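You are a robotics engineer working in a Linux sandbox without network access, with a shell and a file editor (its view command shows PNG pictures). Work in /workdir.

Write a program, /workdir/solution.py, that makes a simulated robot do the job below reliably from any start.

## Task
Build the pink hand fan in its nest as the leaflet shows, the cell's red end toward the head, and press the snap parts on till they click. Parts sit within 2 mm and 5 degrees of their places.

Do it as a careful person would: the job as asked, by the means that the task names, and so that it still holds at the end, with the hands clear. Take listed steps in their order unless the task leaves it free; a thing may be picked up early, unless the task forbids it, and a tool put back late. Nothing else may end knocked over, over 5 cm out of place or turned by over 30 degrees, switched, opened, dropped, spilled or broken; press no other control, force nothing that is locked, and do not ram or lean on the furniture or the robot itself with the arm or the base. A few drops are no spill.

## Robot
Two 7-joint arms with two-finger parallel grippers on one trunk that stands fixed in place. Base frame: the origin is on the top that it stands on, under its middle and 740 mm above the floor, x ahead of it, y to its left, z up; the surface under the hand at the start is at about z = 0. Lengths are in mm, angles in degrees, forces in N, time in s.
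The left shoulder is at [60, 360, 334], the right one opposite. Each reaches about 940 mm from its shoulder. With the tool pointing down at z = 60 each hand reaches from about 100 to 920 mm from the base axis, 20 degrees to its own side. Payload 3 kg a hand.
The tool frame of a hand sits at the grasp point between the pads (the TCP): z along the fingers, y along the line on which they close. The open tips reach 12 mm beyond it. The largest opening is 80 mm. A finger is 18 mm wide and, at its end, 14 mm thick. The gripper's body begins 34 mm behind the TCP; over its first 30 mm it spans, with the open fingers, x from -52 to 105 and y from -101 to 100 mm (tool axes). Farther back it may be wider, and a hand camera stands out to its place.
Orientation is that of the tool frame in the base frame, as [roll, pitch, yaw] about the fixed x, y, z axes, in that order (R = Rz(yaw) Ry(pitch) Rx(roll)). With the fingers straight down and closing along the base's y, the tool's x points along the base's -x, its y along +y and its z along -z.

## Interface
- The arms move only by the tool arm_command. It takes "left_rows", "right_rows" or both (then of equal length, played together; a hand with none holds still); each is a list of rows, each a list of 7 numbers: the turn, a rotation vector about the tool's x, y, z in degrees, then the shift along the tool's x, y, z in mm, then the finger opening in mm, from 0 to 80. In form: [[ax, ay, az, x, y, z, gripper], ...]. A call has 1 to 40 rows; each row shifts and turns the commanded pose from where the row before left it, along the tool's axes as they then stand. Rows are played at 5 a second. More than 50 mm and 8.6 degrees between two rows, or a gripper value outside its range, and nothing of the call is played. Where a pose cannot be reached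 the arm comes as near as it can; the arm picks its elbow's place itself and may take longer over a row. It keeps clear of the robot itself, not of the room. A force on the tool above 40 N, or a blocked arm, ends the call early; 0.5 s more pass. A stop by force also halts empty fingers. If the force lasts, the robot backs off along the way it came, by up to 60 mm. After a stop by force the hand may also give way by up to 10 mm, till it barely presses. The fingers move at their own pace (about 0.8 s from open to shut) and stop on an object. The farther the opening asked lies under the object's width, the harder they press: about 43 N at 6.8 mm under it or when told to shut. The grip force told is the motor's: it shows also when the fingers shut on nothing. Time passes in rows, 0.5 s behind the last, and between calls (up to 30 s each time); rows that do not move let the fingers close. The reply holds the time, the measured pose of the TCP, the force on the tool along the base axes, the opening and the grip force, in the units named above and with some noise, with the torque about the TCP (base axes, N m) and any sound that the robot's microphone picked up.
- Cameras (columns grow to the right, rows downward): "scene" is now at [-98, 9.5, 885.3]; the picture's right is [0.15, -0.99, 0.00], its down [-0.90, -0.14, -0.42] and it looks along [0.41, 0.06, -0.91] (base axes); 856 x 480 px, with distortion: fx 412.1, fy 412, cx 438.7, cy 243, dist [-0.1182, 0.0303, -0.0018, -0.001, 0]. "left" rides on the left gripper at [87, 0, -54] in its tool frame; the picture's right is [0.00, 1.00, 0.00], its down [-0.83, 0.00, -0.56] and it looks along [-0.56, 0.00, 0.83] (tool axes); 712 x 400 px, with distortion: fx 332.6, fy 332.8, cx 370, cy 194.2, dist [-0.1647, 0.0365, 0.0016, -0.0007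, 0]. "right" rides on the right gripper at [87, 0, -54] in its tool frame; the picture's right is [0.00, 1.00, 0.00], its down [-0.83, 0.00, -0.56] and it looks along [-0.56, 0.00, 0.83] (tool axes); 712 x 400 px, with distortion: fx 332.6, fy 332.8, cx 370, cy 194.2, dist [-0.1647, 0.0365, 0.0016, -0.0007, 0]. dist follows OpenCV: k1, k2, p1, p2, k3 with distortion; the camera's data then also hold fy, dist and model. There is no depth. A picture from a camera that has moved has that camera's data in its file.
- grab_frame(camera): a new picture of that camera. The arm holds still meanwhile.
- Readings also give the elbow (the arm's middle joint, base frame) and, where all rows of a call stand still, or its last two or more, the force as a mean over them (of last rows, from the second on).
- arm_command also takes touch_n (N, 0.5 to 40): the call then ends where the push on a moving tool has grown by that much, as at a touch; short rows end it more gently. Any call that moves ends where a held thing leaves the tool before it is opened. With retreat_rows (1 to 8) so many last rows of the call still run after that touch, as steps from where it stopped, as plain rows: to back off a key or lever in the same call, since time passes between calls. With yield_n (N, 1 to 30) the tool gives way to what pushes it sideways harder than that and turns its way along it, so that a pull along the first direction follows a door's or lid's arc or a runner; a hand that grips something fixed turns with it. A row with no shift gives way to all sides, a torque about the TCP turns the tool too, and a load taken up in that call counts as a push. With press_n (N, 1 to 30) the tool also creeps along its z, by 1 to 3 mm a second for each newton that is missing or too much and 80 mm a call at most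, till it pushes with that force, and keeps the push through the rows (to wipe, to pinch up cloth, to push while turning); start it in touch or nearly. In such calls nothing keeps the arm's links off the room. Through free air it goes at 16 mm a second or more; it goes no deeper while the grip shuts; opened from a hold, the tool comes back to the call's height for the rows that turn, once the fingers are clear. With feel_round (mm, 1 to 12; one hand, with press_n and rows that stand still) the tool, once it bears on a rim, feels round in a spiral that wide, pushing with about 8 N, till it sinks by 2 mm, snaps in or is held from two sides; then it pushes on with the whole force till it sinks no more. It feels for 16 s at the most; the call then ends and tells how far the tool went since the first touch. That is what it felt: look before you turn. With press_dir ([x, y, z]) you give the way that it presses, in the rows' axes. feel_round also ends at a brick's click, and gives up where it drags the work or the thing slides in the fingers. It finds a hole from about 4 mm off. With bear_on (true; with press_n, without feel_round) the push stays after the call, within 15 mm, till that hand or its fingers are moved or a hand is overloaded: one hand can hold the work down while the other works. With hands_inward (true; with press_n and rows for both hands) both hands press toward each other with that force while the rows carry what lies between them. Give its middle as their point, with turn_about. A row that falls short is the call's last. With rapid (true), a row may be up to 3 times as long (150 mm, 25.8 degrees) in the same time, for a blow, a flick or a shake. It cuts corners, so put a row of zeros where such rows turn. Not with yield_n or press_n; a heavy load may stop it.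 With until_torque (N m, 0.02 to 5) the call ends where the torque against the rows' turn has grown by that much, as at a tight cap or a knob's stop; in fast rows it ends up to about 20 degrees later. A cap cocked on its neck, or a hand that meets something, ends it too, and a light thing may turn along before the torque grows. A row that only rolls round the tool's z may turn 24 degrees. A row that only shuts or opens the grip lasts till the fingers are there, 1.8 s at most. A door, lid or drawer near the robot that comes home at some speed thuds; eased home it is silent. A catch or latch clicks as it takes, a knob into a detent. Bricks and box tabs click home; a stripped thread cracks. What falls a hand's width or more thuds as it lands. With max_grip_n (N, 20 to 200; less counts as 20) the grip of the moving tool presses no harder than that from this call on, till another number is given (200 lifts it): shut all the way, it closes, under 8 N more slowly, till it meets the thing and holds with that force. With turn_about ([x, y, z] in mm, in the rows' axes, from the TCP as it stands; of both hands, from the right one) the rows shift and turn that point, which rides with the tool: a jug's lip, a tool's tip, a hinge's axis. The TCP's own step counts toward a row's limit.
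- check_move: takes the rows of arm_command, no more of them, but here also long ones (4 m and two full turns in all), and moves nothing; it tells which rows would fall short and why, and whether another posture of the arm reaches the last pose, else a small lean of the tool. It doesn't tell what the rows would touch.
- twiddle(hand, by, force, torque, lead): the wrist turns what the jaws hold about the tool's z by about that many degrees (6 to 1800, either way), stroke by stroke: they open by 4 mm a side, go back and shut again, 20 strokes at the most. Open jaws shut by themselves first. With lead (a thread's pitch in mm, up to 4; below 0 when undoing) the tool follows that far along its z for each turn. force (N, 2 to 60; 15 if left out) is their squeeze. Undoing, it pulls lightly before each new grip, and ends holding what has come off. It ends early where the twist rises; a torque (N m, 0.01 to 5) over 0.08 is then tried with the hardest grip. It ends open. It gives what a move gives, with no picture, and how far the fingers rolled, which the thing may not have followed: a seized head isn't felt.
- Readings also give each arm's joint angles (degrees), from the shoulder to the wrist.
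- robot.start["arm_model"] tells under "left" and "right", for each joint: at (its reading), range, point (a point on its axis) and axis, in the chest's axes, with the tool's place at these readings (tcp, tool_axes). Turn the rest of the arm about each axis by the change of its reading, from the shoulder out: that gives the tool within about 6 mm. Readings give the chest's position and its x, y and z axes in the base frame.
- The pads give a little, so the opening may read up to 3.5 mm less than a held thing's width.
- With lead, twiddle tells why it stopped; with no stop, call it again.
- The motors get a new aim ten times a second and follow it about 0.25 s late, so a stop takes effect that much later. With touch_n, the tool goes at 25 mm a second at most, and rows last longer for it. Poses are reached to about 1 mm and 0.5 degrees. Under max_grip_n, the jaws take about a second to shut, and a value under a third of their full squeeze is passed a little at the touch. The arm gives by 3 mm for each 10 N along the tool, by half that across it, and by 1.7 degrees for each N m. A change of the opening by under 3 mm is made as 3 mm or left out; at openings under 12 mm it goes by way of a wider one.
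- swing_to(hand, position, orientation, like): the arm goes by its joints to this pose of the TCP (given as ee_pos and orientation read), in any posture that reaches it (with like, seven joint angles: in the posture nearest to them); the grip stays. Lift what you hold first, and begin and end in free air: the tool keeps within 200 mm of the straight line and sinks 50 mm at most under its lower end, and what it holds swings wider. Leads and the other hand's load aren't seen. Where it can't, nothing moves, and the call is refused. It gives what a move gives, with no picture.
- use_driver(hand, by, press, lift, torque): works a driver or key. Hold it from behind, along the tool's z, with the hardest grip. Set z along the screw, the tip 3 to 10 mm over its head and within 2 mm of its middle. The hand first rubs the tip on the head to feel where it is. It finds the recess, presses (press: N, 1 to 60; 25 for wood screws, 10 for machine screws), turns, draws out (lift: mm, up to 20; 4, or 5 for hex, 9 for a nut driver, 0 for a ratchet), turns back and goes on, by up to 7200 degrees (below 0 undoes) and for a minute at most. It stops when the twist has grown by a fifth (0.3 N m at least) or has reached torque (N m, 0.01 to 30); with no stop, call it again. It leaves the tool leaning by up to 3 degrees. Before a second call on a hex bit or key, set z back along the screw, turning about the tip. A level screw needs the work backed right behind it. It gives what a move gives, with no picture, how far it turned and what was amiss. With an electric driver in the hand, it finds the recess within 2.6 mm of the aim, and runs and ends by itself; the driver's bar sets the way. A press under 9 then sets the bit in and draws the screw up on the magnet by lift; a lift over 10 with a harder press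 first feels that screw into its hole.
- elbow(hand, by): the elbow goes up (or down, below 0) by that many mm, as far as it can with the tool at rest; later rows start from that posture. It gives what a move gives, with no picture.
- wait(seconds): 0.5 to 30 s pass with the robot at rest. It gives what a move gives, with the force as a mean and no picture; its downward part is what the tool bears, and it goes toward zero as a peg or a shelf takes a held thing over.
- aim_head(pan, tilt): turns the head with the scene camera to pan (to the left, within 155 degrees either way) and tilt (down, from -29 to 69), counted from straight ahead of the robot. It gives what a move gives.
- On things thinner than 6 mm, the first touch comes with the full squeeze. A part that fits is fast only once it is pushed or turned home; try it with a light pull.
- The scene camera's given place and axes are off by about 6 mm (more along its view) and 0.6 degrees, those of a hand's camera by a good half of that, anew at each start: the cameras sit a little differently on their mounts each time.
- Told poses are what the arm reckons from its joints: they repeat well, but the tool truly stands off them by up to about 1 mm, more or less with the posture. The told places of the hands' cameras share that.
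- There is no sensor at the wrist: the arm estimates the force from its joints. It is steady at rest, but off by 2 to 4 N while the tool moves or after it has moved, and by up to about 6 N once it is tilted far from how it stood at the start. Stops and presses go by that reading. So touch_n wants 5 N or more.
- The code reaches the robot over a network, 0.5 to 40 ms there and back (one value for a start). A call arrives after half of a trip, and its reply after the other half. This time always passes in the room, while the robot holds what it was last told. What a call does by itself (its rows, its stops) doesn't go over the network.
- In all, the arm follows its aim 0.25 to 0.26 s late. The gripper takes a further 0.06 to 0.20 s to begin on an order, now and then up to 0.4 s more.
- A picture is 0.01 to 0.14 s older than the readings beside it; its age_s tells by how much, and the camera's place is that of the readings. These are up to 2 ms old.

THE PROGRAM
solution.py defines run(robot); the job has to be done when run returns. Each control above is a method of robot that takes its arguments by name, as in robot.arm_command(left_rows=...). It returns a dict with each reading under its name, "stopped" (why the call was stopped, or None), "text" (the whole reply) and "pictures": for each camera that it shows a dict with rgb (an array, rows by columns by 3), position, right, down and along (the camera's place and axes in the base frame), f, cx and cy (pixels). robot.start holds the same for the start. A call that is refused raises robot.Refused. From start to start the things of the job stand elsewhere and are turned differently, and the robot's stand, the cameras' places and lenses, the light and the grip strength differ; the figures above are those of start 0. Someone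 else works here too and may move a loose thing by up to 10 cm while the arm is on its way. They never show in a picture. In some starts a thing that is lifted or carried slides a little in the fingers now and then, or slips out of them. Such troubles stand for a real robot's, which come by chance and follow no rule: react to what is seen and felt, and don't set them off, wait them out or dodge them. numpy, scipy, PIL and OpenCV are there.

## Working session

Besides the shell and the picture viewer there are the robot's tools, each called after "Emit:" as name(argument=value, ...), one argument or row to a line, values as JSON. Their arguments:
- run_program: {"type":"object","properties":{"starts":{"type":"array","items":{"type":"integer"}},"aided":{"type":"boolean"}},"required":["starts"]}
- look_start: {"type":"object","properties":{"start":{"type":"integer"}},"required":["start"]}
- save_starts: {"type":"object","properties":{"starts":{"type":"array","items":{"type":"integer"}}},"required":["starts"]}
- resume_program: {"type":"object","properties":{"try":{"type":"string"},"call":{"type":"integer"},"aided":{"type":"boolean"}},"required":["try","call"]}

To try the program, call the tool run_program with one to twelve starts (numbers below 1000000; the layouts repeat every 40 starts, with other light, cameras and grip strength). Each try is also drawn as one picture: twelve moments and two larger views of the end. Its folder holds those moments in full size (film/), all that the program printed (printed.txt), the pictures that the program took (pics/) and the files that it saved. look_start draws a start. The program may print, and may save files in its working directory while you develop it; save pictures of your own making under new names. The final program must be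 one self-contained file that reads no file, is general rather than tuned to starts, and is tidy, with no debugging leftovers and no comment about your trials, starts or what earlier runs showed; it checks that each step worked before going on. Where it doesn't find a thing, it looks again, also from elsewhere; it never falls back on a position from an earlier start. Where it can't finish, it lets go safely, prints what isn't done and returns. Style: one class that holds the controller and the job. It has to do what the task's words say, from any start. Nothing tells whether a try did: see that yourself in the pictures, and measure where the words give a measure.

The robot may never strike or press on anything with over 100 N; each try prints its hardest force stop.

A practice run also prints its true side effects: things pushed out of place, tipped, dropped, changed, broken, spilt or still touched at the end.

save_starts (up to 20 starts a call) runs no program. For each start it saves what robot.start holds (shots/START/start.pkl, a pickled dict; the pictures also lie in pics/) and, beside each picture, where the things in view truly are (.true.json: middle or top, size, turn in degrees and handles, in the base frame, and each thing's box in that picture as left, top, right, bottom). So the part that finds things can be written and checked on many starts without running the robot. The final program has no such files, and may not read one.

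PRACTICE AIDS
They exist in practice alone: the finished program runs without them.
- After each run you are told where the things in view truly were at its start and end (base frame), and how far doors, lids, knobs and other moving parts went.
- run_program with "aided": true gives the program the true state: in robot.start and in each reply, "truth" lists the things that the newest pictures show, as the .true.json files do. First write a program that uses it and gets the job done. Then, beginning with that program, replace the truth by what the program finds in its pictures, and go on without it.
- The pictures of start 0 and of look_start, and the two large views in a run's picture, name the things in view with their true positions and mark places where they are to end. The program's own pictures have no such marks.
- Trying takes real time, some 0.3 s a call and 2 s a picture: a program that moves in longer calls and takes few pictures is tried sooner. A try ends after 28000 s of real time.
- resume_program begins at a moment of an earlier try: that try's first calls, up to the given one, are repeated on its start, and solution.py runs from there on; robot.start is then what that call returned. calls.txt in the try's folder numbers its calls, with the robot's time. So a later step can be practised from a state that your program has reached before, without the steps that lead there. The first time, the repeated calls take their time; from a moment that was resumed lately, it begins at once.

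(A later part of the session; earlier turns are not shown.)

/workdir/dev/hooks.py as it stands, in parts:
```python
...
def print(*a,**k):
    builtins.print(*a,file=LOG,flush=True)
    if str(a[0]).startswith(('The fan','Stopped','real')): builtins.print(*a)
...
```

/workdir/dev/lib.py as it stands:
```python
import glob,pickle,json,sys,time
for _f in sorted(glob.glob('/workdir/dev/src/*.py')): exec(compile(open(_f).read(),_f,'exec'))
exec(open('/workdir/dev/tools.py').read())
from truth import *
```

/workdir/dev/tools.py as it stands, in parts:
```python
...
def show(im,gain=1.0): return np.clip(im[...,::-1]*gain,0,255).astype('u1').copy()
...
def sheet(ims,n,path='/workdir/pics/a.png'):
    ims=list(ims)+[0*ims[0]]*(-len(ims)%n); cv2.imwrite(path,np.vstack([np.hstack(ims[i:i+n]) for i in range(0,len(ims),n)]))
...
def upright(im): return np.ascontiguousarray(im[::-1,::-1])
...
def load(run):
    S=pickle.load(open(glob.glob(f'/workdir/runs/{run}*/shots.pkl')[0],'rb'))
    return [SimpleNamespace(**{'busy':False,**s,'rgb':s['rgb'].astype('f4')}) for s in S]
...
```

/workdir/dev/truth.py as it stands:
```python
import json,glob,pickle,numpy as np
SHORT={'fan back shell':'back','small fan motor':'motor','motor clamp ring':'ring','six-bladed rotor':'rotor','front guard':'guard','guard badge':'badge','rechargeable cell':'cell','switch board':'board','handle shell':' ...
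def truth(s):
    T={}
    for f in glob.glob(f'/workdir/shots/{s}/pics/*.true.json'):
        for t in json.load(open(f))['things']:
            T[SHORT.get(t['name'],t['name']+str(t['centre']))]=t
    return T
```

Emit:
run_program(
  starts=[20,28,37,25,17,6,21,7,33,14,32,35],
  aided=true,
)

```text
start 20: the program ran to its end; ended at 666 s after 505 calls; force stops 0; side effects: none; picture: runs/018_start20/film.png
truly, at the start (base frame, mm): fan back shell middle [319.0, 152.0, 10.0], turned -94.0 degrees; small fan motor middle [118.0, -174.0, 13.0], turned -112.0 degrees; switch board middle [345.0, -116.0, 10.0], turned 83.0 degrees; motor clamp ring middle [380.0, -180.0, 5.0], turned 97.0 degrees; six-bladed rotor middle [335.0, -390.0, 7.0], turned 110.0 degrees; front guard middle [380.0, 350.0, 16.0], turned -14.0 degrees; guard badge middle [519.0, -299.0, 5.0], turned 118.0 degrees; rechargeable cell middle [385.0, -249.0, 9.0], turned -27.0 degrees; handle shell middle [189.0, 291.0, 9.0], turned 180.0 degrees; push button middle [152.0, -297.0, 5.0], turned -110.0 degrees; hand fan leaflet middle [577.0, -20.0, 133.0], turned -90.0 degrees; unfinished fan middle [331.0, -513.0, 34.0], turned -93.0 degrees; unfinished fan middle [416.0, -597.0, 34.0], turned -87.0 degrees
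truly, at the end (base frame, mm): fan back shell middle [304.0, -19.0, 20.0], turned -90.0 degrees; six-bladed rotor middle [363.0, -19.0, 37.0], turned 153.0 degrees; front guard middle [364.0, -19.0, 40.0], turned -54.0 degrees; guard badge middle [364.0, -19.0, 53.0], turned 35.0 degrees; handle shell middle [255.0, -19.0, 29.0], turned -90.0 degrees; push button middle [152.0, -297.0, 5.0], turned -110.0 degrees
Stopped: the push button was not found or can't be reached. Not fitted: push button.
real 765 cpu 95

start 28: the program ran to its end; ended at 410 s after 317 calls; force stops 0; side effects: none; picture: runs/018_start28/film.png
truly, at the start (base frame, mm): fan back shell middle [359.0, 306.0, 10.0], turned -175.0 degrees; small fan motor middle [389.0, -145.0, 13.0], turned -129.0 degrees; switch board middle [388.0, 30.0, 20.0], turned -29.0 degrees; motor clamp ring middle [131.0, 18.0, 5.0], turned 164.0 degrees; six-bladed rotor middle [301.0, -313.0, 7.0], turned -87.0 degrees; front guard middle [493.0, 377.0, 16.0], turned 74.0 degrees; guard badge middle [394.0, -82.0, 5.0], turned -180.0 degrees; rechargeable cell middle [109.0, -257.0, 9.0], turned -90.0 degrees; handle shell middle [152.0, 233.0, 9.0], turned 26.0 degrees; push button middle [460.0, -148.0, 5.0], turned -3.0 degrees; hand fan leaflet middle [627.0, 30.0, 133.0], turned -90.0 degrees; unfinished fan middle [381.0, -463.0, 34.0], turned -93.0 degrees
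truly, at the end (base frame, mm): fan back shell middle [354.0, 30.0, 20.0], turned -90.0 degrees; switch board middle [409.0, 153.0, 10.0], turned -45.0 degrees; motor clamp ring middle [414.0, 30.0, 24.0], turned -16.0 degrees; six-bladed rotor middle [414.0, 30.0, 37.0], turned -30.0 degrees; front guard middle [414.0, 30.0, 40.0], turned 54.0 degrees; guard badge middle [414.0, 30.0, 53.0], turned -100.0 degrees; rechargeable cell middle [109.0, -257.0, 9.0], turned -90.0 degrees; handle shell middle [152.0, 233.0, 9.0], turned 26.0 degrees; push button middle [460.0, -148.0, 5.0], turned -3.0 degrees
Stopped: the cell was not found or can't be reached. Not fitted: cell, switch board, handle shell, push button.
real 542 cpu 58

start 37: the program ran to its end; ended at 602 s after 470 calls; force stops 0; side effects: none; picture: runs/018_start37/film.png
truly, at the start (base frame, mm): fan back shell middle [379.0, 201.0, 10.0], turned -98.0 degrees; small fan motor middle [382.0, -161.0, 13.0], turned -162.0 degrees; switch board middle [382.0, -359.0, 10.0], turned -110.0 degrees; motor clamp ring middle [174.0, -332.0, 5.0], turned 118.0 degrees; six-bladed rotor middle [558.0, -292.0, 7.0], turned -104.0 degrees; front guard middle [503.0, 417.0, 16.0], turned 38.0 degrees; guard badge middle [463.0, -190.0, 5.0], turned 81.0 degrees; rechargeable cell middle [358.0, -249.0, 9.0], turned -9.0 degrees; handle shell middle [207.0, 297.0, 9.0], turned -177.0 degrees; push button middle [436.0, -102.0, 5.0], turned -142.0 degrees; hand fan leaflet middle [620.0, 24.0, 133.0], turned -90.0 degrees; unfinished fan middle [381.0, -463.0, 34.0], turned -93.0 degrees; unfinished fan middle [466.0, -548.0, 34.0], turned -87.0 degrees; cell rest middle [288.0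, -135.0, 9.0], turned -90.0 degrees; unfinished fan middle [291.0, -549.0, 34.0], turned -85.0 degrees; unfinished fan middle [466.0, -628.0, 34.0], turned -92.0 degrees
truly, at the end (base frame, mm): fan back shell middle [354.0, 30.0, 20.0], turned -90.0 degrees; switch board middle [382.0, -359.0, 10.0], turned -110.0 degrees; six-bladed rotor middle [414.0, 30.0, 37.0], turned -146.0 degrees; front guard middle [414.0, 30.0, 40.0], turned 38.0 degrees; guard badge middle [414.0, 30.0, 53.0], turned 81.0 degrees; rechargeable cell middle [287.0, 29.0, 29.0], turned -88.0 degrees; handle shell middle [207.0, 297.0, 9.0], turned -177.0 degrees; push button middle [436.0, -102.0, 5.0], turned -142.0 degrees
Stopped: the cell was not found or can't be reached. Not fitted: cell, switch board, handle shell, push button.
real 724 cpu 87

start 25: the program ran to its end; ended at 585 s after 472 calls; force stops 1, the hardest at 40 N; side effects: none; picture: runs/018_start25/film.png
truly, at the start (base frame, mm): fan back shell middle [358.0, 191.0, 10.0], turned -86.0 degrees; small fan motor middle [130.0, -263.0, 13.0], turned -141.0 degrees; switch board middle [208.0, 170.0, 10.0], turned -58.0 degrees; motor clamp ring middle [563.0, -244.0, 5.0], turned 42.0 degrees; six-bladed rotor middle [146.0, -56.0, 7.0], turned -12.0 degrees; front guard middle [522.0, 414.0, 16.0], turned -87.0 degrees; guard badge middle [307.0, -348.0, 5.0], turned 127.0 degrees; rechargeable cell middle [327.0, -66.0, 9.0], turned 109.0 degrees; handle shell middle [287.0, 329.0, 9.0], turned -87.0 degrees; push button middle [404.0, -271.0, 5.0], turned -164.0 degrees; hand fan leaflet middle [600.0, 45.0, 133.0], turned -93.0 degrees; cell rest middle [288.0, -135.0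, 9.0], turned -90.0 degrees; unfinished fan middle [381.0, -463.0, 34.0], turned -93.0 degrees
truly, at the end (base frame, mm): fan back shell middle [354.0, 30.0, 20.0], turned -90.0 degrees; six-bladed rotor middle [414.0, 30.0, 37.0], turned 151.0 degrees; front guard middle [414.0, 30.0, 40.0], turned -105.0 degrees; guard badge middle [414.0, 30.0, 53.0], turned 147.0 degrees; rechargeable cell middle [288.0, 30.0, 24.0], turned -89.0 degrees; handle shell middle [305.0, 30.0, 29.0], turned -90.0 degrees; push button middle [346.0, 30.0, 43.0], turned -122.0 degrees
The fan is built.
real 730 cpu 72

start 17: the program ran to its end; ended at 644 s after 520 calls; force stops 0; side effects: none; picture: runs/018_start17/film.png
truly, at the start (base frame, mm): fan back shell middle [227.0, 223.0, 10.0], turned -76.0 degrees; small fan motor middle [59.0, -153.0, 13.0], turned -37.0 degrees; switch board middle [165.0, 26.0, 16.0], turned 167.0 degrees; motor clamp ring middle [379.0, -70.0, 5.0], turned -111.0 degrees; six-bladed rotor middle [322.0, -209.0, 7.0], turned -51.0 degrees; front guard middle [487.0, 422.0, 16.0], turned 112.0 degrees; guard badge middle [56.0, -237.0, 5.0], turned -179.0 degrees; rechargeable cell middle [312.0, 78.0, 19.0], turned -74.0 degrees; handle shell middle [307.0, 403.0, 9.0], turned -171.0 degrees; push button middle [408.0, -338.0, 5.0], turned 129.0 degrees; hand fan leaflet middle [557.0, 77.0, 133.0], turned -88.0 degrees; unfinished fan middle [331.0, -413.0, 34.0], turned -93.0 degrees
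truly, at the end (base frame, mm): fan back shell middle [303.0, 79.0, 20.0], turned -90.0 degrees; switch board middle [291.0, 79.0, 34.0], turned -90.0 degrees; six-bladed rotor middle [363.0, 79.0, 37.0], turned -29.0 degrees; front guard middle [363.0, 79.0, 40.0], turned 52.0 degrees; guard badge middle [363.0, 79.0, 53.0], turned -21.0 degrees; rechargeable cell middle [237.0, 80.0, 24.0], turned -90.0 degrees; handle shell middle [254.0, 80.0, 29.0], turned -90.0 degrees; push button middle [295.0, 79.0, 43.0], turned -131.0 degrees
The fan is built.
real 786 cpu 81

start 6: the program ran to its end; ended at 770 s after 660 calls; force stops 0; side effects: none; picture: runs/018_start6/film.png
truly, at the start (base frame, mm): fan back shell middle [244.0, 68.0, 10.0], turned -63.0 degrees; small fan motor middle [97.0, -104.0, 13.0], turned -176.0 degrees; switch board middle [286.0, -319.0, 10.0], turned 119.0 degrees; motor clamp ring middle [391.0, -281.0, 5.0], turned 158.0 degrees; six-bladed rotor middle [322.0, -397.0, 7.0], turned -91.0 degrees; front guard middle [345.0, 330.0, 16.0], turned 65.0 degrees; guard badge middle [536.0, -385.0, 5.0], turned -79.0 degrees; handle shell middle [284.0, 209.0, 9.0], turned -89.0 degrees; push button middle [89.0, -238.0, 5.0], turned 168.0 degrees; hand fan leaflet middle [550.0, -62.0, 133.0], turned -89.0 degrees; unfinished fan middle [331.0, -563.0, 34.0], turned -93.0 degrees; unfinished fan middle [416.0, -647.0, 34.0], turned -87.0 degrees; unfinished fan middle [416.0, -728.0, 34.0], turned -92.0 degrees; unfinished fan middle [241.0, -649.0, 34.0], turned -85.0 degrees; cell rest middle [238.0, -235.0, 9.0], turned -90.0 degrees; unfinished fan middle [241.0, -722.0, 34.0], turned -94.0 degrees
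truly, at the end (base frame, mm): fan back shell middle [304.0, -70.0, 20.0], turned -90.0 degrees; switch board middle [292.0, -70.0, 34.0], turned -90.0 degrees; six-bladed rotor middle [364.0, -69.0, 37.0], turned 92.0 degrees; front guard middle [364.0, -70.0, 40.0], turned 26.0 degrees; guard badge middle [364.0, -70.0, 53.0], turned -119.0 degrees; rechargeable cell middle [238.0, -70.0, 24.0], turned -90.0 degrees; handle shell middle [279.0, 156.0, 9.0], turned -10.0 degrees; push button middle [89.0, -238.0, 5.0], turned 168.0 degrees
Stopped: there is no room to set the handle shell down. Not fitted: handle shell, push button.
real 908 cpu 139

start 21: the program ran to its end; ended at 669 s after 519 calls; force stops 0; side effects: none; picture: runs/018_start21/film.png
truly, at the start (base frame, mm): fan back shell middle [313.0, 530.0, 10.0], turned -92.0 degrees; small fan motor middle [340.0, 49.0, 13.0], turned 12.0 degrees; switch board middle [280.0, 407.0, 17.0], turned 138.0 degrees; motor clamp ring middle [63.0, 83.0, 5.0], turned 58.0 degrees; six-bladed rotor middle [566.0, 45.0, 7.0], turned 160.0 degrees; front guard middle [449.0, 702.0, 16.0], turned -92.0 degrees; guard badge middle [123.0, 170.0, 5.0], turned -30.0 degrees; rechargeable cell middle [137.0, 492.0, 9.0], turned 134.0 degrees; handle shell middle [177.0, 657.0, 9.0], turned 142.0 degrees; push button middle [133.0, 70.0, 5.0], turned -47.0 degrees; hand fan leaflet middle [618.0, 351.0, 133.0], turned -89.0 degrees; unfinished fan middle [381.0, -163.0, 34.0], turned -93.0 degrees; cell rest middle [288.0, 165.0, 9.0], turned -90.0 degrees; unfinished fan middle [466.0, -248.0, 34.0], turned -87.0 degrees
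truly, at the end (base frame, mm): fan back shell middle [354.0, 331.0, 20.0], turned -90.0 degrees; switch board middle [411.0, 458.0, 10.0], turned -135.0 degrees; six-bladed rotor middle [413.0, 331.0, 37.0], turned -150.0 degrees; front guard middle [414.0, 331.0, 40.0], turned -131.0 degrees; guard badge middle [414.0, 331.0, 53.0], turned -109.0 degrees; rechargeable cell middle [363.0, 581.0, 9.0], turned 135.0 degrees; handle shell middle [177.0, 657.0, 9.0], turned 142.0 degrees; push button middle [133.0, 70.0, 5.0], turned -47.0 degrees
Stopped: the cell would not go into its place. Not fitted: cell, switch board, handle shell, push button.
real 754 cpu 92

start 7: the program ran to its end; ended at 581 s after 465 calls; force stops 0; side effects: none; picture: runs/018_start7/film.png
truly, at the start (base frame, mm): fan back shell middle [371.0, 79.0, 10.0], turned -98.0 degrees; small fan motor middle [441.0, -237.0, 13.0], turned 75.0 degrees; switch board middle [269.0, -375.0, 10.0], turned 132.0 degrees; motor clamp ring middle [404.0, -169.0, 5.0], turned -153.0 degrees; six-bladed rotor middle [363.0, -359.0, 7.0], turned 86.0 degrees; front guard middle [422.0, 219.0, 16.0], turned 175.0 degrees; guard badge middle [309.0, -456.0, 5.0], turned -163.0 degrees; rechargeable cell middle [422.0, -70.0, 19.0], turned 22.0 degrees; handle shell middle [140.0, 211.0, 9.0], turned 100.0 degrees; push button middle [478.0, -175.0, 5.0], turned -63.0 degrees; hand fan leaflet middle [623.0, -60.0, 133.0], turned -90.0 degrees; unfinished fan middle [381.0, -563.0, 34.0], turned -93.0 degrees; unfinished fan middle [466.0, -648.0, 34.0], turned -87.0 degrees; unfinished fan middle [291.0, -649.0, 34.0], turned -85.0 degrees; cell rest middle [288.0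, -235.0, 9.0], turned -90.0 degrees; unfinished fan middle [466.0, -728.0, 34.0], turned -92.0 degrees
truly, at the end (base frame, mm): fan back shell middle [352.0, -70.0, 20.0], turned -90.0 degrees; six-bladed rotor middle [413.0, -70.0, 37.0], turned 149.0 degrees; front guard middle [412.0, -70.0, 40.0], turned 155.0 degrees; guard badge middle [412.0, -70.0, 53.0], turned 57.0 degrees; rechargeable cell middle [286.0, -70.0, 25.0], turned -90.0 degrees; handle shell middle [304.0, -70.0, 29.0], turned -90.0 degrees; push button middle [346.0, -71.0, 42.0], turned -28.0 degrees
The fan is built.
real 688 cpu 70

start 33: the program ran to its end; ended at 359 s after 293 calls; force stops 0; side effects: none; picture: runs/018_start33/film.png
truly, at the start (base frame, mm): fan back shell middle [122.0, 91.0, 10.0], turned -2.0 degrees; small fan motor middle [278.0, 46.0, 13.0], turned -86.0 degrees; switch board middle [322.0, -434.0, 10.0], turned -174.0 degrees; motor clamp ring middle [396.0, -232.0, 5.0], turned 19.0 degrees; six-bladed rotor middle [528.0, -384.0, 7.0], turned -106.0 degrees; front guard middle [404.0, 88.0, 16.0], turned -87.0 degrees; guard badge middle [477.0, -231.0, 5.0], turned -108.0 degrees; rechargeable cell middle [210.0, -264.0, 14.0], turned -5.0 degrees; handle shell middle [309.0, 168.0, 9.0], turned -9.0 degrees; push button middle [378.0, -311.0, 5.0], turned -58.0 degrees; hand fan leaflet middle [627.0, -70.0, 133.0], turned -90.0 degrees; unfinished fan middle [381.0, -563.0, 34.0], turned -93.0 degrees; cell rest middle [213.0, -237.0, 9.0], turned -105.0 degrees; unfinished fan middle [291.0, -649.0, 34.0], turned -85.0 degrees; unfinished fan middle [466.0, -647.0, 34.0], turned -87.0 degrees
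truly, at the end (base frame, mm): fan back shell middle [354.0, -70.0, 20.0], turned -90.0 degrees; switch board middle [322.0, -434.0, 10.0], turned -174.0 degrees; six-bladed rotor middle [413.0, -70.0, 37.0], turned -29.0 degrees; front guard middle [414.0, -70.0, 40.0], turned -126.0 degrees; guard badge middle [414.0, -70.0, 53.0], turned -124.0 degrees; rechargeable cell middle [210.0, -264.0, 14.0], turned -5.0 degrees; handle shell middle [309.0, 168.0, 9.0], turned -9.0 degrees; push button middle [378.0, -311.0, 5.0], turned -58.0 degrees
Stopped: the cell was not found or can't be reached. Not fitted: cell, switch board, handle shell, push button.
real 470 cpu 52

start 14: the program ran to its end; ended at 550 s after 456 calls; force stops 0; side effects: none; picture: runs/018_start14/film.png
truly, at the start (base frame, mm): fan back shell middle [373.0, 150.0, 10.0], turned -90.0 degrees; small fan motor middle [165.0, -224.0, 13.0], turned -13.0 degrees; switch board middle [392.0, -140.0, 20.0], turned 140.0 degrees; motor clamp ring middle [389.0, -141.0, 5.0], turned -117.0 degrees; six-bladed rotor middle [541.0, -281.0, 7.0], turned -175.0 degrees; front guard middle [447.0, 413.0, 16.0], turned -136.0 degrees; guard badge middle [307.0, -354.0, 5.0], turned 10.0 degrees; rechargeable cell middle [304.0, -91.0, 12.0], turned -13.0 degrees; handle shell middle [175.0, 218.0, 9.0], turned -121.0 degrees; push button middle [130.0, -93.0, 5.0], turned -148.0 degrees; hand fan leaflet middle [609.0, 53.0, 133.0], turned -86.0 degrees; unfinished fan middle [381.0, -463.0, 34.0], turned -93.0 degrees; unfinished fan middle [466.0, -547.0, 34.0], turned -87.0 degrees; unfinished fan middle [466.0, -628.0, 34.0], turned -92.0 degrees; unfinished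 fan middle [291.0, -549.0, 34.0], turned -85.0 degrees; cell rest middle [292.0, -149.0, 9.0], turned -103.0 degrees
truly, at the end (base frame, mm): fan back shell middle [354.0, 30.0, 20.0], turned -90.0 degrees; switch board middle [342.0, 30.0, 34.0], turned -92.0 degrees; motor clamp ring middle [414.0, 29.0, 24.0], turned -57.0 degrees; six-bladed rotor middle [414.0, 29.0, 37.0], turned -150.0 degrees; front guard middle [414.0, 29.0, 40.0], turned -137.0 degrees; guard badge middle [414.0, 29.0, 53.0], turned 110.0 degrees; handle shell middle [305.0, 30.0, 29.0], turned -90.0 degrees; push button middle [346.0, 30.0, 43.0], turned -68.0 degrees
The fan is built.
real 684 cpu 61

start 32: the program ran to its end; ended at 556 s after 312 calls; force stops 0; side effects: none; picture: runs/018_start32/film.png
truly, at the start (base frame, mm): fan back shell middle [364.0, 175.0, 10.0], turned -174.0 degrees; small fan motor middle [259.0, 164.0, 13.0], turned -64.0 degrees; switch board middle [323.0, -295.0, 10.0], turned 0.0 degrees; motor clamp ring middle [12.0, -80.0, 5.0], turned -75.0 degrees; six-bladed rotor middle [381.0, -409.0, 7.0], turned 151.0 degrees; front guard middle [372.0, 383.0, 16.0], turned 127.0 degrees; guard badge middle [397.0, -130.0, 5.0], turned -131.0 degrees; rechargeable cell middle [266.0, -370.0, 9.0], turned -106.0 degrees; handle shell middle [232.0, 328.0, 9.0], turned -154.0 degrees; push button middle [245.0, -297.0, 5.0], turned 176.0 degrees; hand fan leaflet middle [550.0, 39.0, 133.0], turned -91.0 degrees; unfinished fan middle [416.0, -597.0, 34.0], turned -87.0 degrees; unfinished fan middle [331.0, -513.0, 34.0], turned -93.0 degrees
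truly, at the end (base frame, mm): fan back shell middle [314.0, 193.0, 24.0], turned 136.0 degrees; small fan motor middle [259.0, 164.0, 13.0], turned -64.0 degrees; switch board middle [323.0, -295.0, 10.0], turned 0.0 degrees; motor clamp ring middle [12.0, -80.0, 5.0], turned -75.0 degrees; six-bladed rotor middle [381.0, -409.0, 7.0], turned 151.0 degrees; front guard middle [372.0, 383.0, 16.0], turned 127.0 degrees; guard badge middle [388.0, -195.0, 5.0], turned -159.0 degrees; rechargeable cell middle [266.0, -370.0, 9.0], turned -106.0 degrees; handle shell middle [232.0, 328.0, 9.0], turned -154.0 degrees; push button middle [245.0, -297.0, 5.0], turned 176.0 degrees
Stopped: the back shell was not found or can't be reached. Not fitted: back shell, motor, clamp ring, rotor, front guard, badge, cell, switch board, handle shell, push button.
real 642 cpu 149

start 35: the program ran to its end; ended at 566 s after 455 calls; force stops 0; side effects: none; picture: runs/018_start35/film.png
truly, at the start (base frame, mm): fan back shell middle [350.0, 201.0, 10.0], turned -99.0 degrees; small fan motor middle [353.0, -401.0, 13.0], turned -113.0 degrees; switch board middle [201.0, -73.0, 10.0], turned 159.0 degrees; motor clamp ring middle [168.0, -136.0, 5.0], turned -37.0 degrees; six-bladed rotor middle [439.0, -252.0, 7.0], turned -67.0 degrees; front guard middle [328.0, 412.0, 16.0], turned -16.0 degrees; guard badge middle [349.0, -337.0, 5.0], turned 83.0 degrees; rechargeable cell middle [404.0, -209.0, 9.0], turned 169.0 degrees; handle shell middle [144.0, 154.0, 9.0], turned -144.0 degrees; push button middle [183.0, 30.0, 5.0], turned -44.0 degrees; hand fan leaflet middle [593.0, 39.0, 133.0], turned -89.0 degrees; unfinished fan middle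 [381.0, -463.0, 34.0], turned -93.0 degrees; unfinished fan middle [466.0, -547.0, 34.0], turned -87.0 degrees; unfinished fan middle [466.0, -628.0, 34.0], turned -92.0 degrees; unfinished fan middle [291.0, -549.0, 34.0], turned -85.0 degrees
truly, at the end (base frame, mm): fan back shell middle [353.0, 30.0, 20.0], turned -90.0 degrees; switch board middle [342.0, 30.0, 34.0], turned -90.0 degrees; six-bladed rotor middle [413.0, 30.0, 37.0], turned -29.0 degrees; front guard middle [413.0, 30.0, 40.0], turned -176.0 degrees; guard badge middle [413.0, 30.0, 53.0], turned 104.0 degrees; rechargeable cell middle [287.0, 30.0, 24.0], turned -90.0 degrees; handle shell middle [305.0, 30.0, 29.0], turned -90.0 degrees; push button middle [346.0, 30.0, 43.0], turned 116.0 degrees
The fan is built.
real 687 cpu 69
```

```bash
cd /workdir/runs; cat > ../dev/tl <<'E'
#!/bin/bash
# tl RUN START PATTERN [N]: log from the first line matching PATTERN
awk -v p="$3" 'f||$0~p{f=1;print}' /workdir/runs/$1_start$2/log.txt | cut -c1-${5:-170} | head -${4:-40}
E
chmod +x ../dev/tl; echo "#### 20"; ../dev/tl 018 20 "===== push" 30; echo "#### 28"; ../dev/tl 018 28 "===== cell" 25; echo "#### 37"; ../dev/tl 018 37 "===== cell" 40
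```

```text
#### 20
===== push button 420 568.0
 grip push button None 0.3
 fit push button [ 152.52 -295.86   -0.  ] 0 tilt 0 1.0 50
 grip push button None 0.2
 fit push button [ 148.16 -300.78   -0.  ] 0 tilt 0 0.5 25
 search push button
survey 432 rest(237,-184)
  swing left [233. -88. 194.] [ 63.   1.   6. 140.  -0.  39. -21.] [-15.   0.  16.  -0.  -1.   0.   0.] None
  swing right [152. 130. 194.] [ 85.   4.  -6. 137.   1.  40.  79.] [-10.   0.  10.   0.  -1.  -0.   1.] None
survey 478 rest(237,-184)
 search -> False
Stopped: the push button was not found or can't be reached. Not fitted: push button.
real 765 cpu 95
#### 28
===== cell 294 406.7
 grip cell None 0.2
Stopped: the cell was not found or can't be reached. Not fitted: cell, switch board, handle shell, push button.
real 542 cpu 58
#### 37
===== cell 346 474.9
 grip cell ('left', 149, 'direct', 33, -99, 0, '', [64, 43, 0, 96, 0, 41, -35]) 0.2
 fit cell [ 358.33 -249.28   -0.01] 81 tilt 0 0.75 82
 grip cell ('left', 124, 'direct', 33, -99, 0, '', [64, 43, 0, 96, 0, 41, -35]) 0.2
 gripped [-0.17  0.12  0.12  0.2 ] ('TRUE', [-0.1, 0.3, 9.7], 0, 0)
 take True 359 16.3 35.1
 slide True [ 0. -0.  0.] [0.57 0.59 0.59 0.6 ] ('TRUE', [-0.3, -0.6, 9.7], 9, 0)
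 fan [ 0.26 -0.28  0.29 -0.06] [ 0.71  0.15 -0.09]
 lower 7.1 [[-0.1, -0.2, -0.3], [-0.7, -0.5, 0.8], [-1.2, -0.8, 10.1]] [-2.5 -0.1  2.4] 367
 press False 7.1/4 7.0/8 6.9/10 6.3/12 5.6/14 5.5/15 4.2/17 4.2/22 4.1/23 3.8/26 3.2/27 2.5/27 1.2/27 0.5/28 0.7/4 [-0.07 -0.8 ]
 lower 7.5 [[0.3, -0.1, 0.0], [0.2, -0.1, 0.2], [0.0, -0.3, 8.5]] [0.4 0.  0.9] 390
 press False 7.4/3 7.3/6 7.2/9 7.1/12 7.0/17 6.8/20 6.8/23 6.8/26 6.7/28 6.7/31 6.6/34 7.1/7 [ 0.13 -0.27]
 insert False ([287.0, 29.0, 29.0], [12.0, 46.0], -88.0, 17)
 grip cell ('left', 403, 'aside', 33, 180, 0, '', [56, 7, 0, 156, 0, 18, -125]) 0.1
 fit cell [276.14  30.16   0.78] 3 tilt 18 0.46 52
 fit cell [283.77  28.74  -0.99] 2 tilt 23 0.42 49
 search cell
survey 410 shell(207,296) rest(289,-134) button(437,-102) cell(301,30) board(387,-360)
 search -> True
 grip cell None 1.1
 fit cell [297.48  29.06  11.66] 1 tilt 15 0.68 75
 grip cell ('right', 592, 'aside', 80, 91, 0, '', [57, 13, 2, 146, -1, 21, -31]) 1.3
 fit cell [288.24  30.45  19.02] 1 tilt 11 0.93 105
 grip cell ('right', 483, 'aside', 33, -179, 11, '', [60, 12, -1, 149, -34, 15, -89]) 0.1
 fit cell [285.14  29.08  14.72] 0 tilt 10 0.53 58
 grip cell ('right', 566, 'aside', 33, 180, 10, '', [59, 17, 0, 137, -9, 35, -113]) 1.1
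 fit cell [278.09  27.52   4.8 ] -1 tilt 8 0.41 45
 fit cell [284.07  29.    10.13] 1 tilt 3 0.38 42
 search cell
survey 429 shell(207,296) rest(289,-134) button(437,-102) cell(321,30) board(387,-360)
 search -> True
 grip cell None 1.2
 fit cell [291.9   29.42  16.84] 0 tilt 11 0.86 96
 grip cell ('right', 501, 'aside', 33, 0, 11, '', [57, 13, 1, 148, -36, 17, 93]) 0.1
 fit cell [316.29  29.88   3.1 ] -3 tilt 20 0.56 62
 grip cell None 0.7
 fit cell [291.36  29.25  17.22] 0 tilt 10 0.81 91
 grip cell ('right', 495, 'aside', 33, 0, 10, '', [59, 12, 0, 149, -34, 16, 91]) 0.1
 fit cell [312.92  28.     5.  ] 2 tilt 20 0.61 68
 grip cell None 0.7
```

```bash
cd /workdir/runs; for d in 015* 018*; do echo $d $(awk '/===== cell/{f=1} /===== switch/{f=0} f&&/fan \[|lower|press|insert/' $d/log.txt | grep -v "lower.* 8\.[0-9]\]\]" | cut -c1-140 | head -8 | tr '\n' '|'); done | cut -c1-700
```

```text
015_start17
015_start20 fan [-0.44 0.07 0.2 0.05] [ 0.85 -0.06 -0.18]| press True 5.9/2 5.5/8 5.5/9 3.2/5 1.2/4 1.2/2 [-0.59 0.44]| insert True ([238.0, -19.0, 25.0], [16.0, 34.0], -90.0, 1)|
015_start21
015_start25
015_start28
015_start36 fan [ 0.25 -0.19 -0.12 -0.05] [1.07 0.94 0.45]| lower 7.8 [[0.1, -0.0, -0.3], [-0.4, -0.3, 1.3], [-1.2, -0.6, 10.8]] [-1.9 -0.9 0.2] 335| fan [ 0.08 -0.04 0.11 0.02] [1.13 0.61 0.18]| lower 7.3 [[0.2, -0.4, 0.7], [-0.2, -0.4, 0.7], [-0.7, -0.1, 10.3]] [-0.7 0.1 0.8] 344| insert False ([290.0, -20.0, 74.0], [60.0, 87.0], -90.0, 8)| lower 4.0 [[0.0, 0.2, 0.2], [0.0, 0.3, 0.1], [-0.2, 0.4, 12.0]] [ 0.5 -0.9 2.7] 355| fan [ 0.36 -0.06 0.11 0.03] [0.76 0.68 0.12]| lower 7.1 [[-0.1, -0.3, -0.5], [0.1, -0.3, 0.7], [-0.8, -0.0, 10.1]] [-0.9 1.3 0.1] 379|
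015_start37
015_start7 fan [ 0.06 -0.14 0.08 0.07] [ 0.52 -0.08 0.05]| lower 7.2 [[0.1, -0.2, 0.0], [0.2, 0.2, 0.3], [-0.4, 0.4, 10.2]] [-0.6 -1.5 -0.4] 308| fan [ 0.01 -0.33 -0.18 0.06] [ 0.46 0.1 -0.09]| press True 5.3/2 5.2/6 5.1/7 2.5/3 1.2/3 1.3/-1 [-0.07 0.12]| insert True ([288.0, -70.0, 24.0], [12.0, 37.0], -90.0, 57)|
018_start14 fan [ 0.1 -0.11 0.21 0.01] [ 0.56 -1.05 -0.39]| lower 7.3 [[-0.5, 0.3, 0.4], [-0.5, 0.5, 0.8], [-0.8, -0.1, 10.3]] [-2.5 -0.2 0. ] 313| fan [0.43 0.16 0.49 0.01] [ 0.56 -0.78 -0.39]| lower 7.1 [[0.6, -0.0, 0.2], [-0.3, -0.2, 0.6], [-1.0, -0.2, 10.1]] [-3.6 1.2 0.5] 322| press True 7.1/2 6.7/4 6.2/7 5.1/8 5.1/10 4.9/12 1.8/6 -0.1/4 -0.1/2 [-1.14 -0.63]| insert True ([288.0, 29.0, 24.0], [13.0, 34.0], -90.0, 11)|
018_start17 fan [0.07 0.32 0.14 0.01] [ 0.47 -0.35 -0.25]| lower 7.6 [[0.3, -0.1, 0.2], [-0.3, 0.1, -0.5], [-1.2, -0.0, 10.6]] [0.7 2.3 0.5] 331| fan [-0.3 -0.13 -0.02 -0.03] [ 0.42 -0.22 0.04]| lower 7.5 [[0.5, 0.2, -0.3], [0.1, 0.0, 1.0], [-0.7, 0.3, 10.5]] [-2.1 2. -0.2] 340| fan [-0.16 0.21 0.3 -0.02] [ 0.44 -0.43 0.05]| lower 7.1 [[-0.1, 0.2, 0.7], [-0.2, 0.2, 0.2], [-0.7, -0.1, 10.1]] [-1. 2.3 1.9] 349| press True 6.8/4 6.4/6 6.4/8 5.8/8 4.9/9 4.8/12 4.8/14 1.6/8 -0.2/9 -0.2/1 [-0.62 0.13]| insert True ([238.0, 80.0, 24.0], [11.0, 36.0], -90.0, 34)|
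018_start20 fan [0.25 0.02 0.04 0.05] [0.69 0.76 0.15]| press True 5.7/6 5.3/7 3.4/4 1.7/3 1.0/4 1.1/-2 [-0.94 0.03]| insert True ([238.0, -19.0, 24.0], [14.0, 35.0], -90.0, 8)|
018_start21 lower -0.4 [[-0.1, -0.4, -0.2], [-0.5, -0.4, -0.3], [-0.3, -0.4, 7.6]] [-0.5 -1.9 -0.8] 347| lower -0.3 [[-0.2, -0.2, -0.3], [-0.3, -0.2, -0.2], [-0.1, -0.2, 7.7]] [-3. -2.1 1.2] 366| lower -0.1 [[-0.5, -0.3, -0.3], [0.1, 0.2, 0.7], [-0.0, 0.5, 7.9]] [-0.3 -0.9 -0.9] 442| lower -0.4 [[-0.8, 0.2, -0.5], [-0.1, 0.1, -0.0], [0.4, 0.5, 7.6]] [-1. -0.5 0.2] 461|
018_start25 fan [ 0.17 -0.02 0.01 0.03] [0.6 0.01 0.17]| lower 7.9 [[-0.3, 0.1, 0.4], [-0.1, 0.1, -0.1], [-0.6, -0.0, 10.9]] [-6.3 -0.3 2.1] 327| fan [0.15 0.03 0.07 0.03] [0.85 0.01 0.19]| lower 7.6 [[0.0, -0.1, 0.3], [-0.4, -0.1, -0.0], [-0.9, -0.3, 10.6]] [-3.7 -0.6 -0.7] 336| fan [ 0.17 0.04 -0. 0.04] [0.63 0.09 0.2 ]| lower 8.1 [[0.4, -0.1, 0.4], [0.0, 0.0, -0.4], [-0.6, -0.3, 11.1]] [-2.9 -2.3 -1.6] 345| press True -0.0/5 0.5/0 [-0.78 0.21]| insert True ([287.0, 30.0, 24.0], [11.0, 36.0], -89.0, 34)|
018_start28
018_start32
018_start33
018_start35 fan [-0.18 0.12 0.09 0.04] [ 0.35 -0.38 -0.05]| lower 6.4 [[0.2, 0.2, 0.5], [0.4, -0.5, -0.3], [-0.1, -0.4, 9.4]] [0.5 1.8 0.5] 287| press True 6.3/4 6.2/7 5.6/8 5.6/10 2.9/8 0.8/5 0.6/0 [-0.08 -0.54]| insert True ([288.0, 30.0, 24.0], [11.0, 36.0], -90.0, 56)|
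018_start37 fan [ 0.26 -0.28 0.29 -0.06] [ 0.71 0.15 -0.09]| lower 7.1 [[-0.1, -0.2, -0.3], [-0.7, -0.5, 0.8], [-1.2, -0.8, 10.1]] [-2.5 -0.1 2.4] 367| press False 7.1/4 7.0/8 6.9/10 6.3/12 5.6/14 5.5/15 4.2/17 4.2/22 4.1/23 3.8/26 3.2/27 2.5/27 1.2/27 0.5/28 0.7/4 [-0.07 -0.8 ]| press False 7.4/3 7.3/6 7.2/9 7.1/12 7.0/17 6.8/20 6.8/23 6.8/26 6.7/28 6.7/31 6.6/34 7.1/7 [ 0.13 -0.27]| insert False ([287.0, 29.0, 29.0], [12.0, 46.0], -88.0, 17)|
018_start6 insert False ([383.0, -469.0, 59.0], [46.0, 72.0], 180.0, 34)| lower -0.2 [[-0.3, -0.0, 0.7], [0.0, 0.1, -0.3], [-0.1, 0.3, 7.8]] [2. 1.3 1.4] 349| insert False ([286.0, -112.0, 278.0], [258.0, 298.0], -101.0, 20)| lower -0.3 [[-0.4, -0.1, 0.3], [0.2, -0.5, -0.3], [0.1, -0.1, 7.7]] [1.8 1.8 0.3] 375| fan [-0.03 0.04 0.43 0.03] [ 0.8 0.21 -0.06]| lower 7.3 [[-0.1, -0.1, 0.3], [-0.1, 0.1, -0.2], [-0.8, -0.2, 10.3]] [-3.1 -1.1 1. ] 402| fan [ 0.01 -0.11 0.25 0.01] [0.76 0.31 0.11]| lower 7.6 [[0.3, -0.3, 0.4], [-0.0, -0.4, 1.1], [-0.9, -0.3, 10.6]] [-2.4 -0.5 0.6] 411|
018_start7 fan [-0.05 -0.4 0.11 0.02] [0.49 0.17 0.09]| lower 4.6 [[0.0, -0.2, -0.1], [0.0, -0.1, -0.4], [0.2, -0.0, 7.6]] [-0.7 -0.5 -1.3] 315| press True 4.5/3 4.5/6 2.7/2 1.3/2 1.3/-1 [ 0.04 -0.05]| insert True ([288.0, -70.0, 25.0], [12.0, 38.0], -90.0, 34)|
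```

```bash
cd /workdir/dev; cat > t.py <<'E'
from lib import *
S=load('018_start37')
I=[i for i,v in enumerate(S) if v.tag=='over cell']; print(I,[v.tag for v in S[I[0]:I[0]+8]])
ims=[upright(show(S[i].rgb)) for i in (I[0],I[0]+1,I[0]+4,I[0]+5)]
sheet(ims,2)
E
python t.py
```

```text
[45] ['over cell', 'hover cell', 'scene', 'scene', 'scene', 'scene', 'scene', 'scene']
```

View /workdir/pics/a.png

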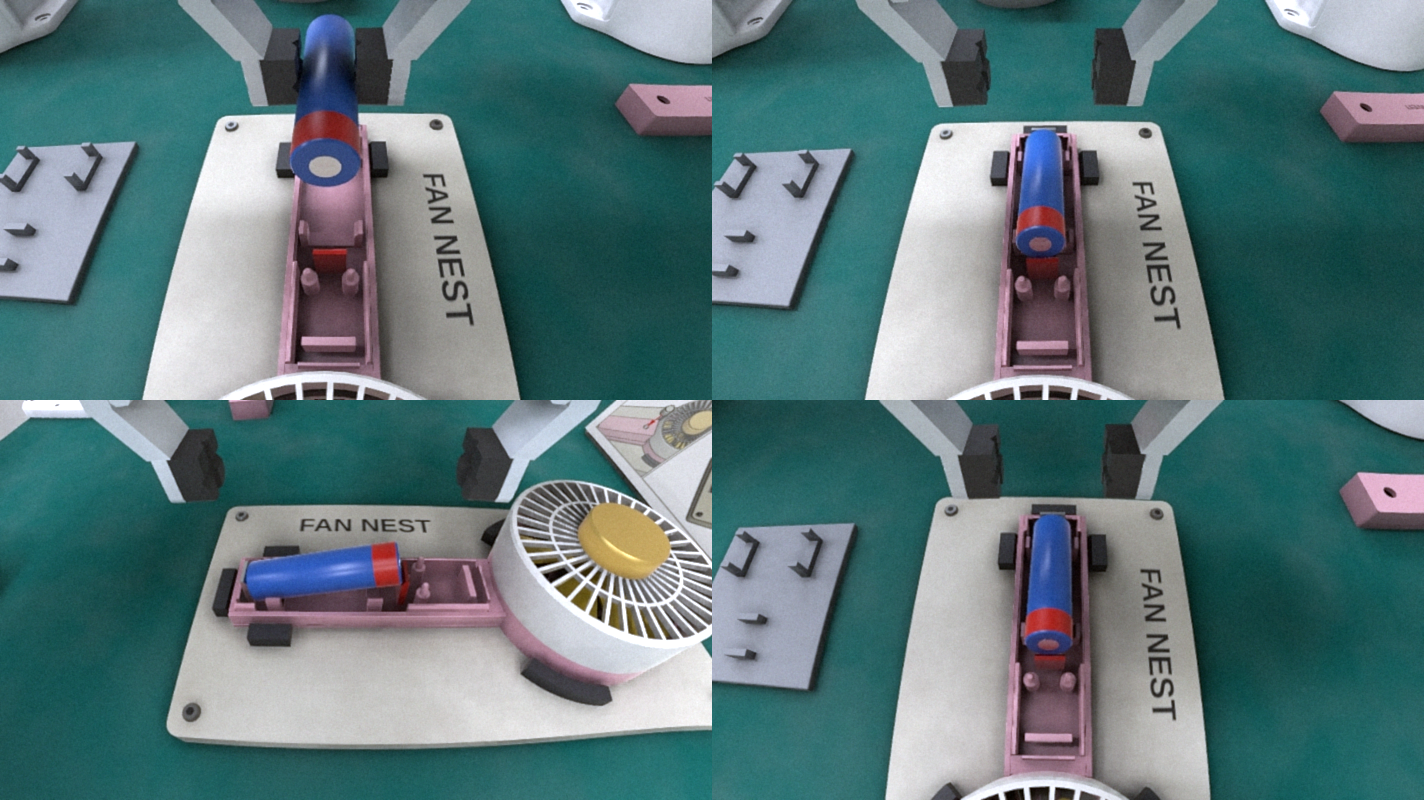

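```bash
cd /workdir/runs; echo "#### 6"; ../dev/tl 018 6 "===== cell" 200 | cut -c1-140 | awk 'NR<=14 || /=====|aside|insert|REFUSED|route|Stopped/' | head -70; echo "#### 21"; ../dev/tl 018 21 "===== cell" 45 | cut -c1-140
```

```text
#### 6
===== cell 251 347.6
 search cell
survey 253 shell(287,209) rest(237,-233) board(343,-331)
  route right [ 314. -469.  194.] None 0 0.7
 search -> True
 grip cell ('right', 666, 'aside', 33, 165, 12, '', [-53, 17, 33, 158, 151, -22, 23]) 1.1
  route right [ 207. -453.   64.] 3 0 0.9
 fit cell [ 217.8  -455.99   -0.  ] 167 tilt 0 0.35 38
 fit cell [ 239.02 -460.99    0.62] -13 tilt 7 0.41 45
 search cell
  route right [ 347. -360.  670.] 3 0 0.6
survey 278 shell(287,209) rest(237,-233) board(343,-331)
  route right [ 314. -469.  194.] None 0 0.7
  swing left [ 233. -138.  234.] [ 68.   4.   3. 130.  -0.  47. -19.] [-10.   0.  10.   0.  -1.  -0.   1.] None
 grip cell ('right', 646, 'aside', 33, 170, 10, '', [-44, 13, -10, 159, -148, -18, -75]) 2.1
 grip cell ('right', 572, 'aside', 33, 167, 10, '', [-50, 12, -5, 160, -149, -17, -71]) 1.8
  REFUSED swing_to right [ 435. -469.   69.] [ -35.   11.   17.  162.   -2.   -3. -107.] it found no way there; nothing moved
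  REFUSED swing_to right [ 435. -469.   69.] [ -35.   11.   17.  162.   -2.   -3. -107.] it found no way there; nothing moved
  REFUSED swing_to right [ 435. -469.   69.] [ -35.   11.   17.  162.   -2.   -3. -107.] it found no way there; nothing moved
  REFUSED swing_to right [ 436. -444.   69.] [ -28.   11.   14.  163.   -2.   -3. -103.] it found no way there; nothing moved
  REFUSED swing_to right [ 436. -444.   69.] [ -28.   11.   14.  163.   -2.   -3. -103.] it found no way there; nothing moved
  REFUSED swing_to right [ 436. -444.   69.] [ -28.   11.   14.  163.   -2.   -3. -103.] it found no way there; nothing moved
  REFUSED swing_to right [ 436. -419.   69.] [-21.  10.  10. 164.  -2.  -4. -99.] it found no way there; nothing moved
  REFUSED swing_to right [ 523. -597.  150.] [-23.  12.  -4. 133.   1.  35. -99.] it found no way there; nothing moved
  REFUSED swing_to right [ 461. -691.  150.] [-36.  12.  -4. 133.   1.  35. -99.] it found no way there; nothing moved
  REFUSED swing_to right [ 523. -597.  150.] [-23.  12.  -4. 133.   1.  35. -21.] it found no way there; nothing moved
  REFUSED swing_to right [ 563. -491.  150.] [-11.  12.  -4. 133.   1.  35. -21.] it found no way there; nothing moved
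  REFUSED swing_to right [ 461. -691.  150.] [-36.  12.  -4. 133.   1.  35. -21.] it found no way there; nothing moved
  REFUSED swing_to right [ 436. -369.   69.] [ -3.  10.   2. 165.  -1.  -5. -91.] it found no way there; nothing moved
  REFUSED swing_to right [ 540. -561.  150.] [-19.  12.  -4. 133.   1.  35. -91.] it found no way there; nothing moved
  REFUSED swing_to right [ 461. -691.  150.] [-36.  12.  -4. 133.   1.  35. -91.] it found no way there; nothing moved
  REFUSED swing_to right [ 540. -561.  150.] [-19.  12.  -4. 133.   1.  35. -21.] it found no way there; nothing moved
  REFUSED swing_to right [ 461. -691.  150.] [-36.  12.  -4. 133.   1.  35. -21.] it found no way there; nothing moved
  REFUSED swing_to right [ 436. -369.   69.] [ -3.  10.   2. 165.  -1.  -5. -91.] it found no way there; nothing moved
  REFUSED swing_to right [ 436. -394.   69.] [-12.  10.   5. 165.  -4.  -5. -93.] it found no way there; nothing moved
  REFUSED swing_to right [ 436. -394.   69.] [-12.  10.   5. 165.  -4.  -5. -93.] it found no way there; nothing moved
  REFUSED swing_to right [ 543. -554.  150.] [-18.  12.  -4. 133.   1.  35. -93.] it found no way there; nothing moved
  REFUSED swing_to right [ 497. -642.  150.] [-29.  12.  -4. 133.   1.  35. -93.] it found no way there; nothing moved
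  REFUSED swing_to right [ 436. -394.   69.] [-12.  10.   5. 165.  -4.  -5. -93.] it found no way there; nothing moved
  REFUSED swing_to right [ 436. -344.   69.] [  5.  10.  -3. 165.  -0.  -5. -87.] it found no way there; nothing moved
  REFUSED swing_to right [ 522. -598.  150.] [-23.  12.  -4. 133.   1.  35. -87.] it found no way there; nothing moved
  REFUSED swing_to right [ 564. -489.  150.] [-10.  12.  -4. 133.   1.  35.  -3.] it found no way there; nothing moved
  REFUSED swing_to right [ 522. -598.  150.] [-23.  12.  -4. 133.   1.  35.  -3.] it found no way there; nothing moved
  REFUSED swing_to right [ 460. -342.  380.] [  0. -28.   2. 140.   1.  68. -87.] it found no way there; nothing moved
  REFUSED swing_to right [ 456. -414.  380.] [-10. -28.   2. 140.   1.  68. -87.] it found no way there; nothing moved
  REFUSED swing_to right [ 390. -469.   69.] [-19.   7.   0. 159.  -8.  24.  79.] it found no way there; nothing moved
  REFUSED swing_to right [ 390. -469.  109.] [-28.  -1.  10. 159.  -5.  32.  77.] it found no way there; nothing moved
  REFUSED swing_to right [ 541. -556.  150.] [-18.  12.  -4. 133.   1.  35.  79.] it found no way there; nothing moved
  REFUSED swing_to right [ 390. -469.  169.] [-13. -12.  -4. 158.  -6.  44.  77.] it found no way there; nothing moved
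  REFUSED swing_to right [ 390. -469.   69.] [-19.   7.   0. 159.  -8.  24.  79.] it found no way there; nothing moved
 aside cell True [ 387.98 -469.37  -90.17]
  route right [238. -69.  84.] None 0 1.2
 insert False ([383.0, -469.0, 59.0], [46.0, 72.0], 180.0, 34)
 aside cell True [ 412.55 -469.1   -90.06]
  route right [237. -69.  83.] 3 0 0.6
  REFUSED swing_to right [ 281. -169.   79.] [-60.  26.  85. 165. -49.  35.  93.] it found no way there; nothing moved
  route right [237. -69.  83.] 4 1 1.0
  REFUSED swing_to right [ 281. -169.  134.] [-68.  32. 107. 161. -50.  60. 105.] it found no way there; nothing moved
  route right [237. -69.  83.] 3 2 0.8
  REFUSED swing_to right [ 270. -144.  177.] [-61.  34. 114. 156. -47.  74. 109.] it found no way there; nothing moved
  route right [237. -69.  83.] 3 3 0.7
  REFUSED swing_to right [237. -69. 123.] [-50.  40.  94. 161. -66.  44. 103.] it found no way there; nothing moved
  REFUSED swing_to right [261. -88. 164.] [-49.  26. 108. 153. -47.  65. 103.] it found no way there; nothing moved
  route right [237. -69.  83.] 3 5 0.6
  REFUSED swing_to right [237. -69. 123.] [-50.  40.  94. 161. -66.  44. 103.] it found no way there; nothing moved
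 insert False ([286.0, -112.0, 278.0], [258.0, 298.0], -101.0, 20)
 aside cell True [288.33  55.69  -0.03]
 insert True ([237.0, -70.0, 24.0], [11.0, 36.0], -90.0, 34)
===== switch board 425 630.6
 insert True ([292.0, -70.0, 34.0], [24.0, 44.0], -90.0, 0)
#### 21
===== cell 296 412.8
 search cell
survey 299 rest(289,164) button(135,70) board(415,458)
 search -> True
 grip cell ('left', 830, 'aside', 33, 45, 22, '', [56, 46, -81, 171, 66, 57, -51]) 0.5
  route left [171. 525.  62.] 3 0 1.3
 fit cell [136.63 491.73   0.  ] -135 tilt 0 0.97 103
 grip cell ('left', 662, 'aside', 33, 45, 33, '', [37, 22, -76, 168, 30, 47, -29]) 0.8
 fit cell [137.02 491.62   0.  ] -136 tilt 0 0.96 106
 grip cell ('left', 645, 'aside', 33, 44, 33, '', [37, 22, -76, 168, 30, 47, -29]) 0.8
 take True 320 16.9 28.8
  route left [376. 568.  66.] None 0 0.8
  route left [350. 643.  66.] None 0 0.8
  route left [375. 593.  66.] 3 0 0.8
  REFUSED swing_to left [272. 558. 162.] [  8.  -5. -51. 149.  -4.  71.   5.] it found no way there; nothing moved
 lower 0.1 [[0.3, 0.2, 0.6], [-0.3, -0.1, 0.4], [-0.1, -0.2, 8.1]] [-0.3  0.3  1.2] 328
 aside cell True [ 362.36  580.   -135.21]
 grip cell ('left', 416, 'aside', 33, 45, 0, '', [-37, 8, 0, 160, 0, 12, 9]) 0.1
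 fit cell [365.83 576.75  -0.  ] -135 tilt 0 0.74 81
 grip cell ('left', 401, 'aside', 33, 45, 0, '', [-35, 8, 0, 160, 0, 12, 9]) 0.1
 take True 341 16.6 27.9
 lower -0.4 [[-0.1, -0.4, -0.2], [-0.5, -0.4, -0.3], [-0.3, -0.4, 7.6]] [-0.5 -1.9 -0.8] 347
 aside cell True [ 362.17  579.61 -134.94]
 grip cell ('left', 401, 'aside', 33, 45, 0, '', [-36, 8, 0, 160, 0, 12, 9]) 0.1
 fit cell [361.78 579.97  -0.  ] -135 tilt 0 0.71 78
 grip cell ('left', 401, 'aside', 33, 45, 0, '', [-36, 8, 0, 160, 0, 12, 9]) 0.1
 take True 360 16.6 27.5
 lower -0.3 [[-0.2, -0.2, -0.3], [-0.3, -0.2, -0.2], [-0.1, -0.2, 7.7]] [-3.  -2.1  1.2] 366
 aside cell True [ 362.31  579.84 -134.98]
 grip cell ('left', 401, 'aside', 33, 45, 0, '', [-36, 8, 0, 160, 0, 12, 9]) 0.1
 fit cell [362.07 580.02  -0.01] -135 tilt 0 0.71 78
 grip cell ('left', 401, 'aside', 33, 45, 0, '', [-35, 8, -1, 160, 0, 12, 9]) 0.1
 take True 379 16.6 27.8
 lower 0.1 [[-0.2, 0.4, -0.2], [0.0, -0.5, 0.5], [0.2, -0.3, 8.1]] [-0.4 -1.3  0.9] 385
 aside cell True [ 362.64  579.7  -135.15]
 grip cell ('left', 401, 'aside', 33, 45, 0, '', [-36, 8, 0, 160, 0, 12, 9]) 0.1
 fit cell [362.68 579.7   -0.01] -135 tilt 0 0.71 78
 grip cell ('left', 401, 'aside', 33, 45, 0, '', [-36, 8, 0, 160, 0, 12, 9]) 0.1
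 take True 398 16.6 28.0
 lower 0.1 [[-0.2, -0.3, -0.3], [0.5, 0.1, 0.6], [0.3, 0.9, 8.1]] [-1.6 -1.1  0.7] 404
 aside cell True [ 362.65  580.85 -134.98]
 grip cell ('left', 402, 'aside', 33, 45, 0, '', [-36, 8, 0, 160, 0, 12, 9]) 0.1
 fit cell [362.3  580.62  -0.  ] -135 tilt 0 0.71 78
 grip cell ('left', 402, 'aside', 33, 45, 0, '', [-36, 8, 0, 160, 0, 12, 9]) 0.1
 take True 417 16.6 27.7
```

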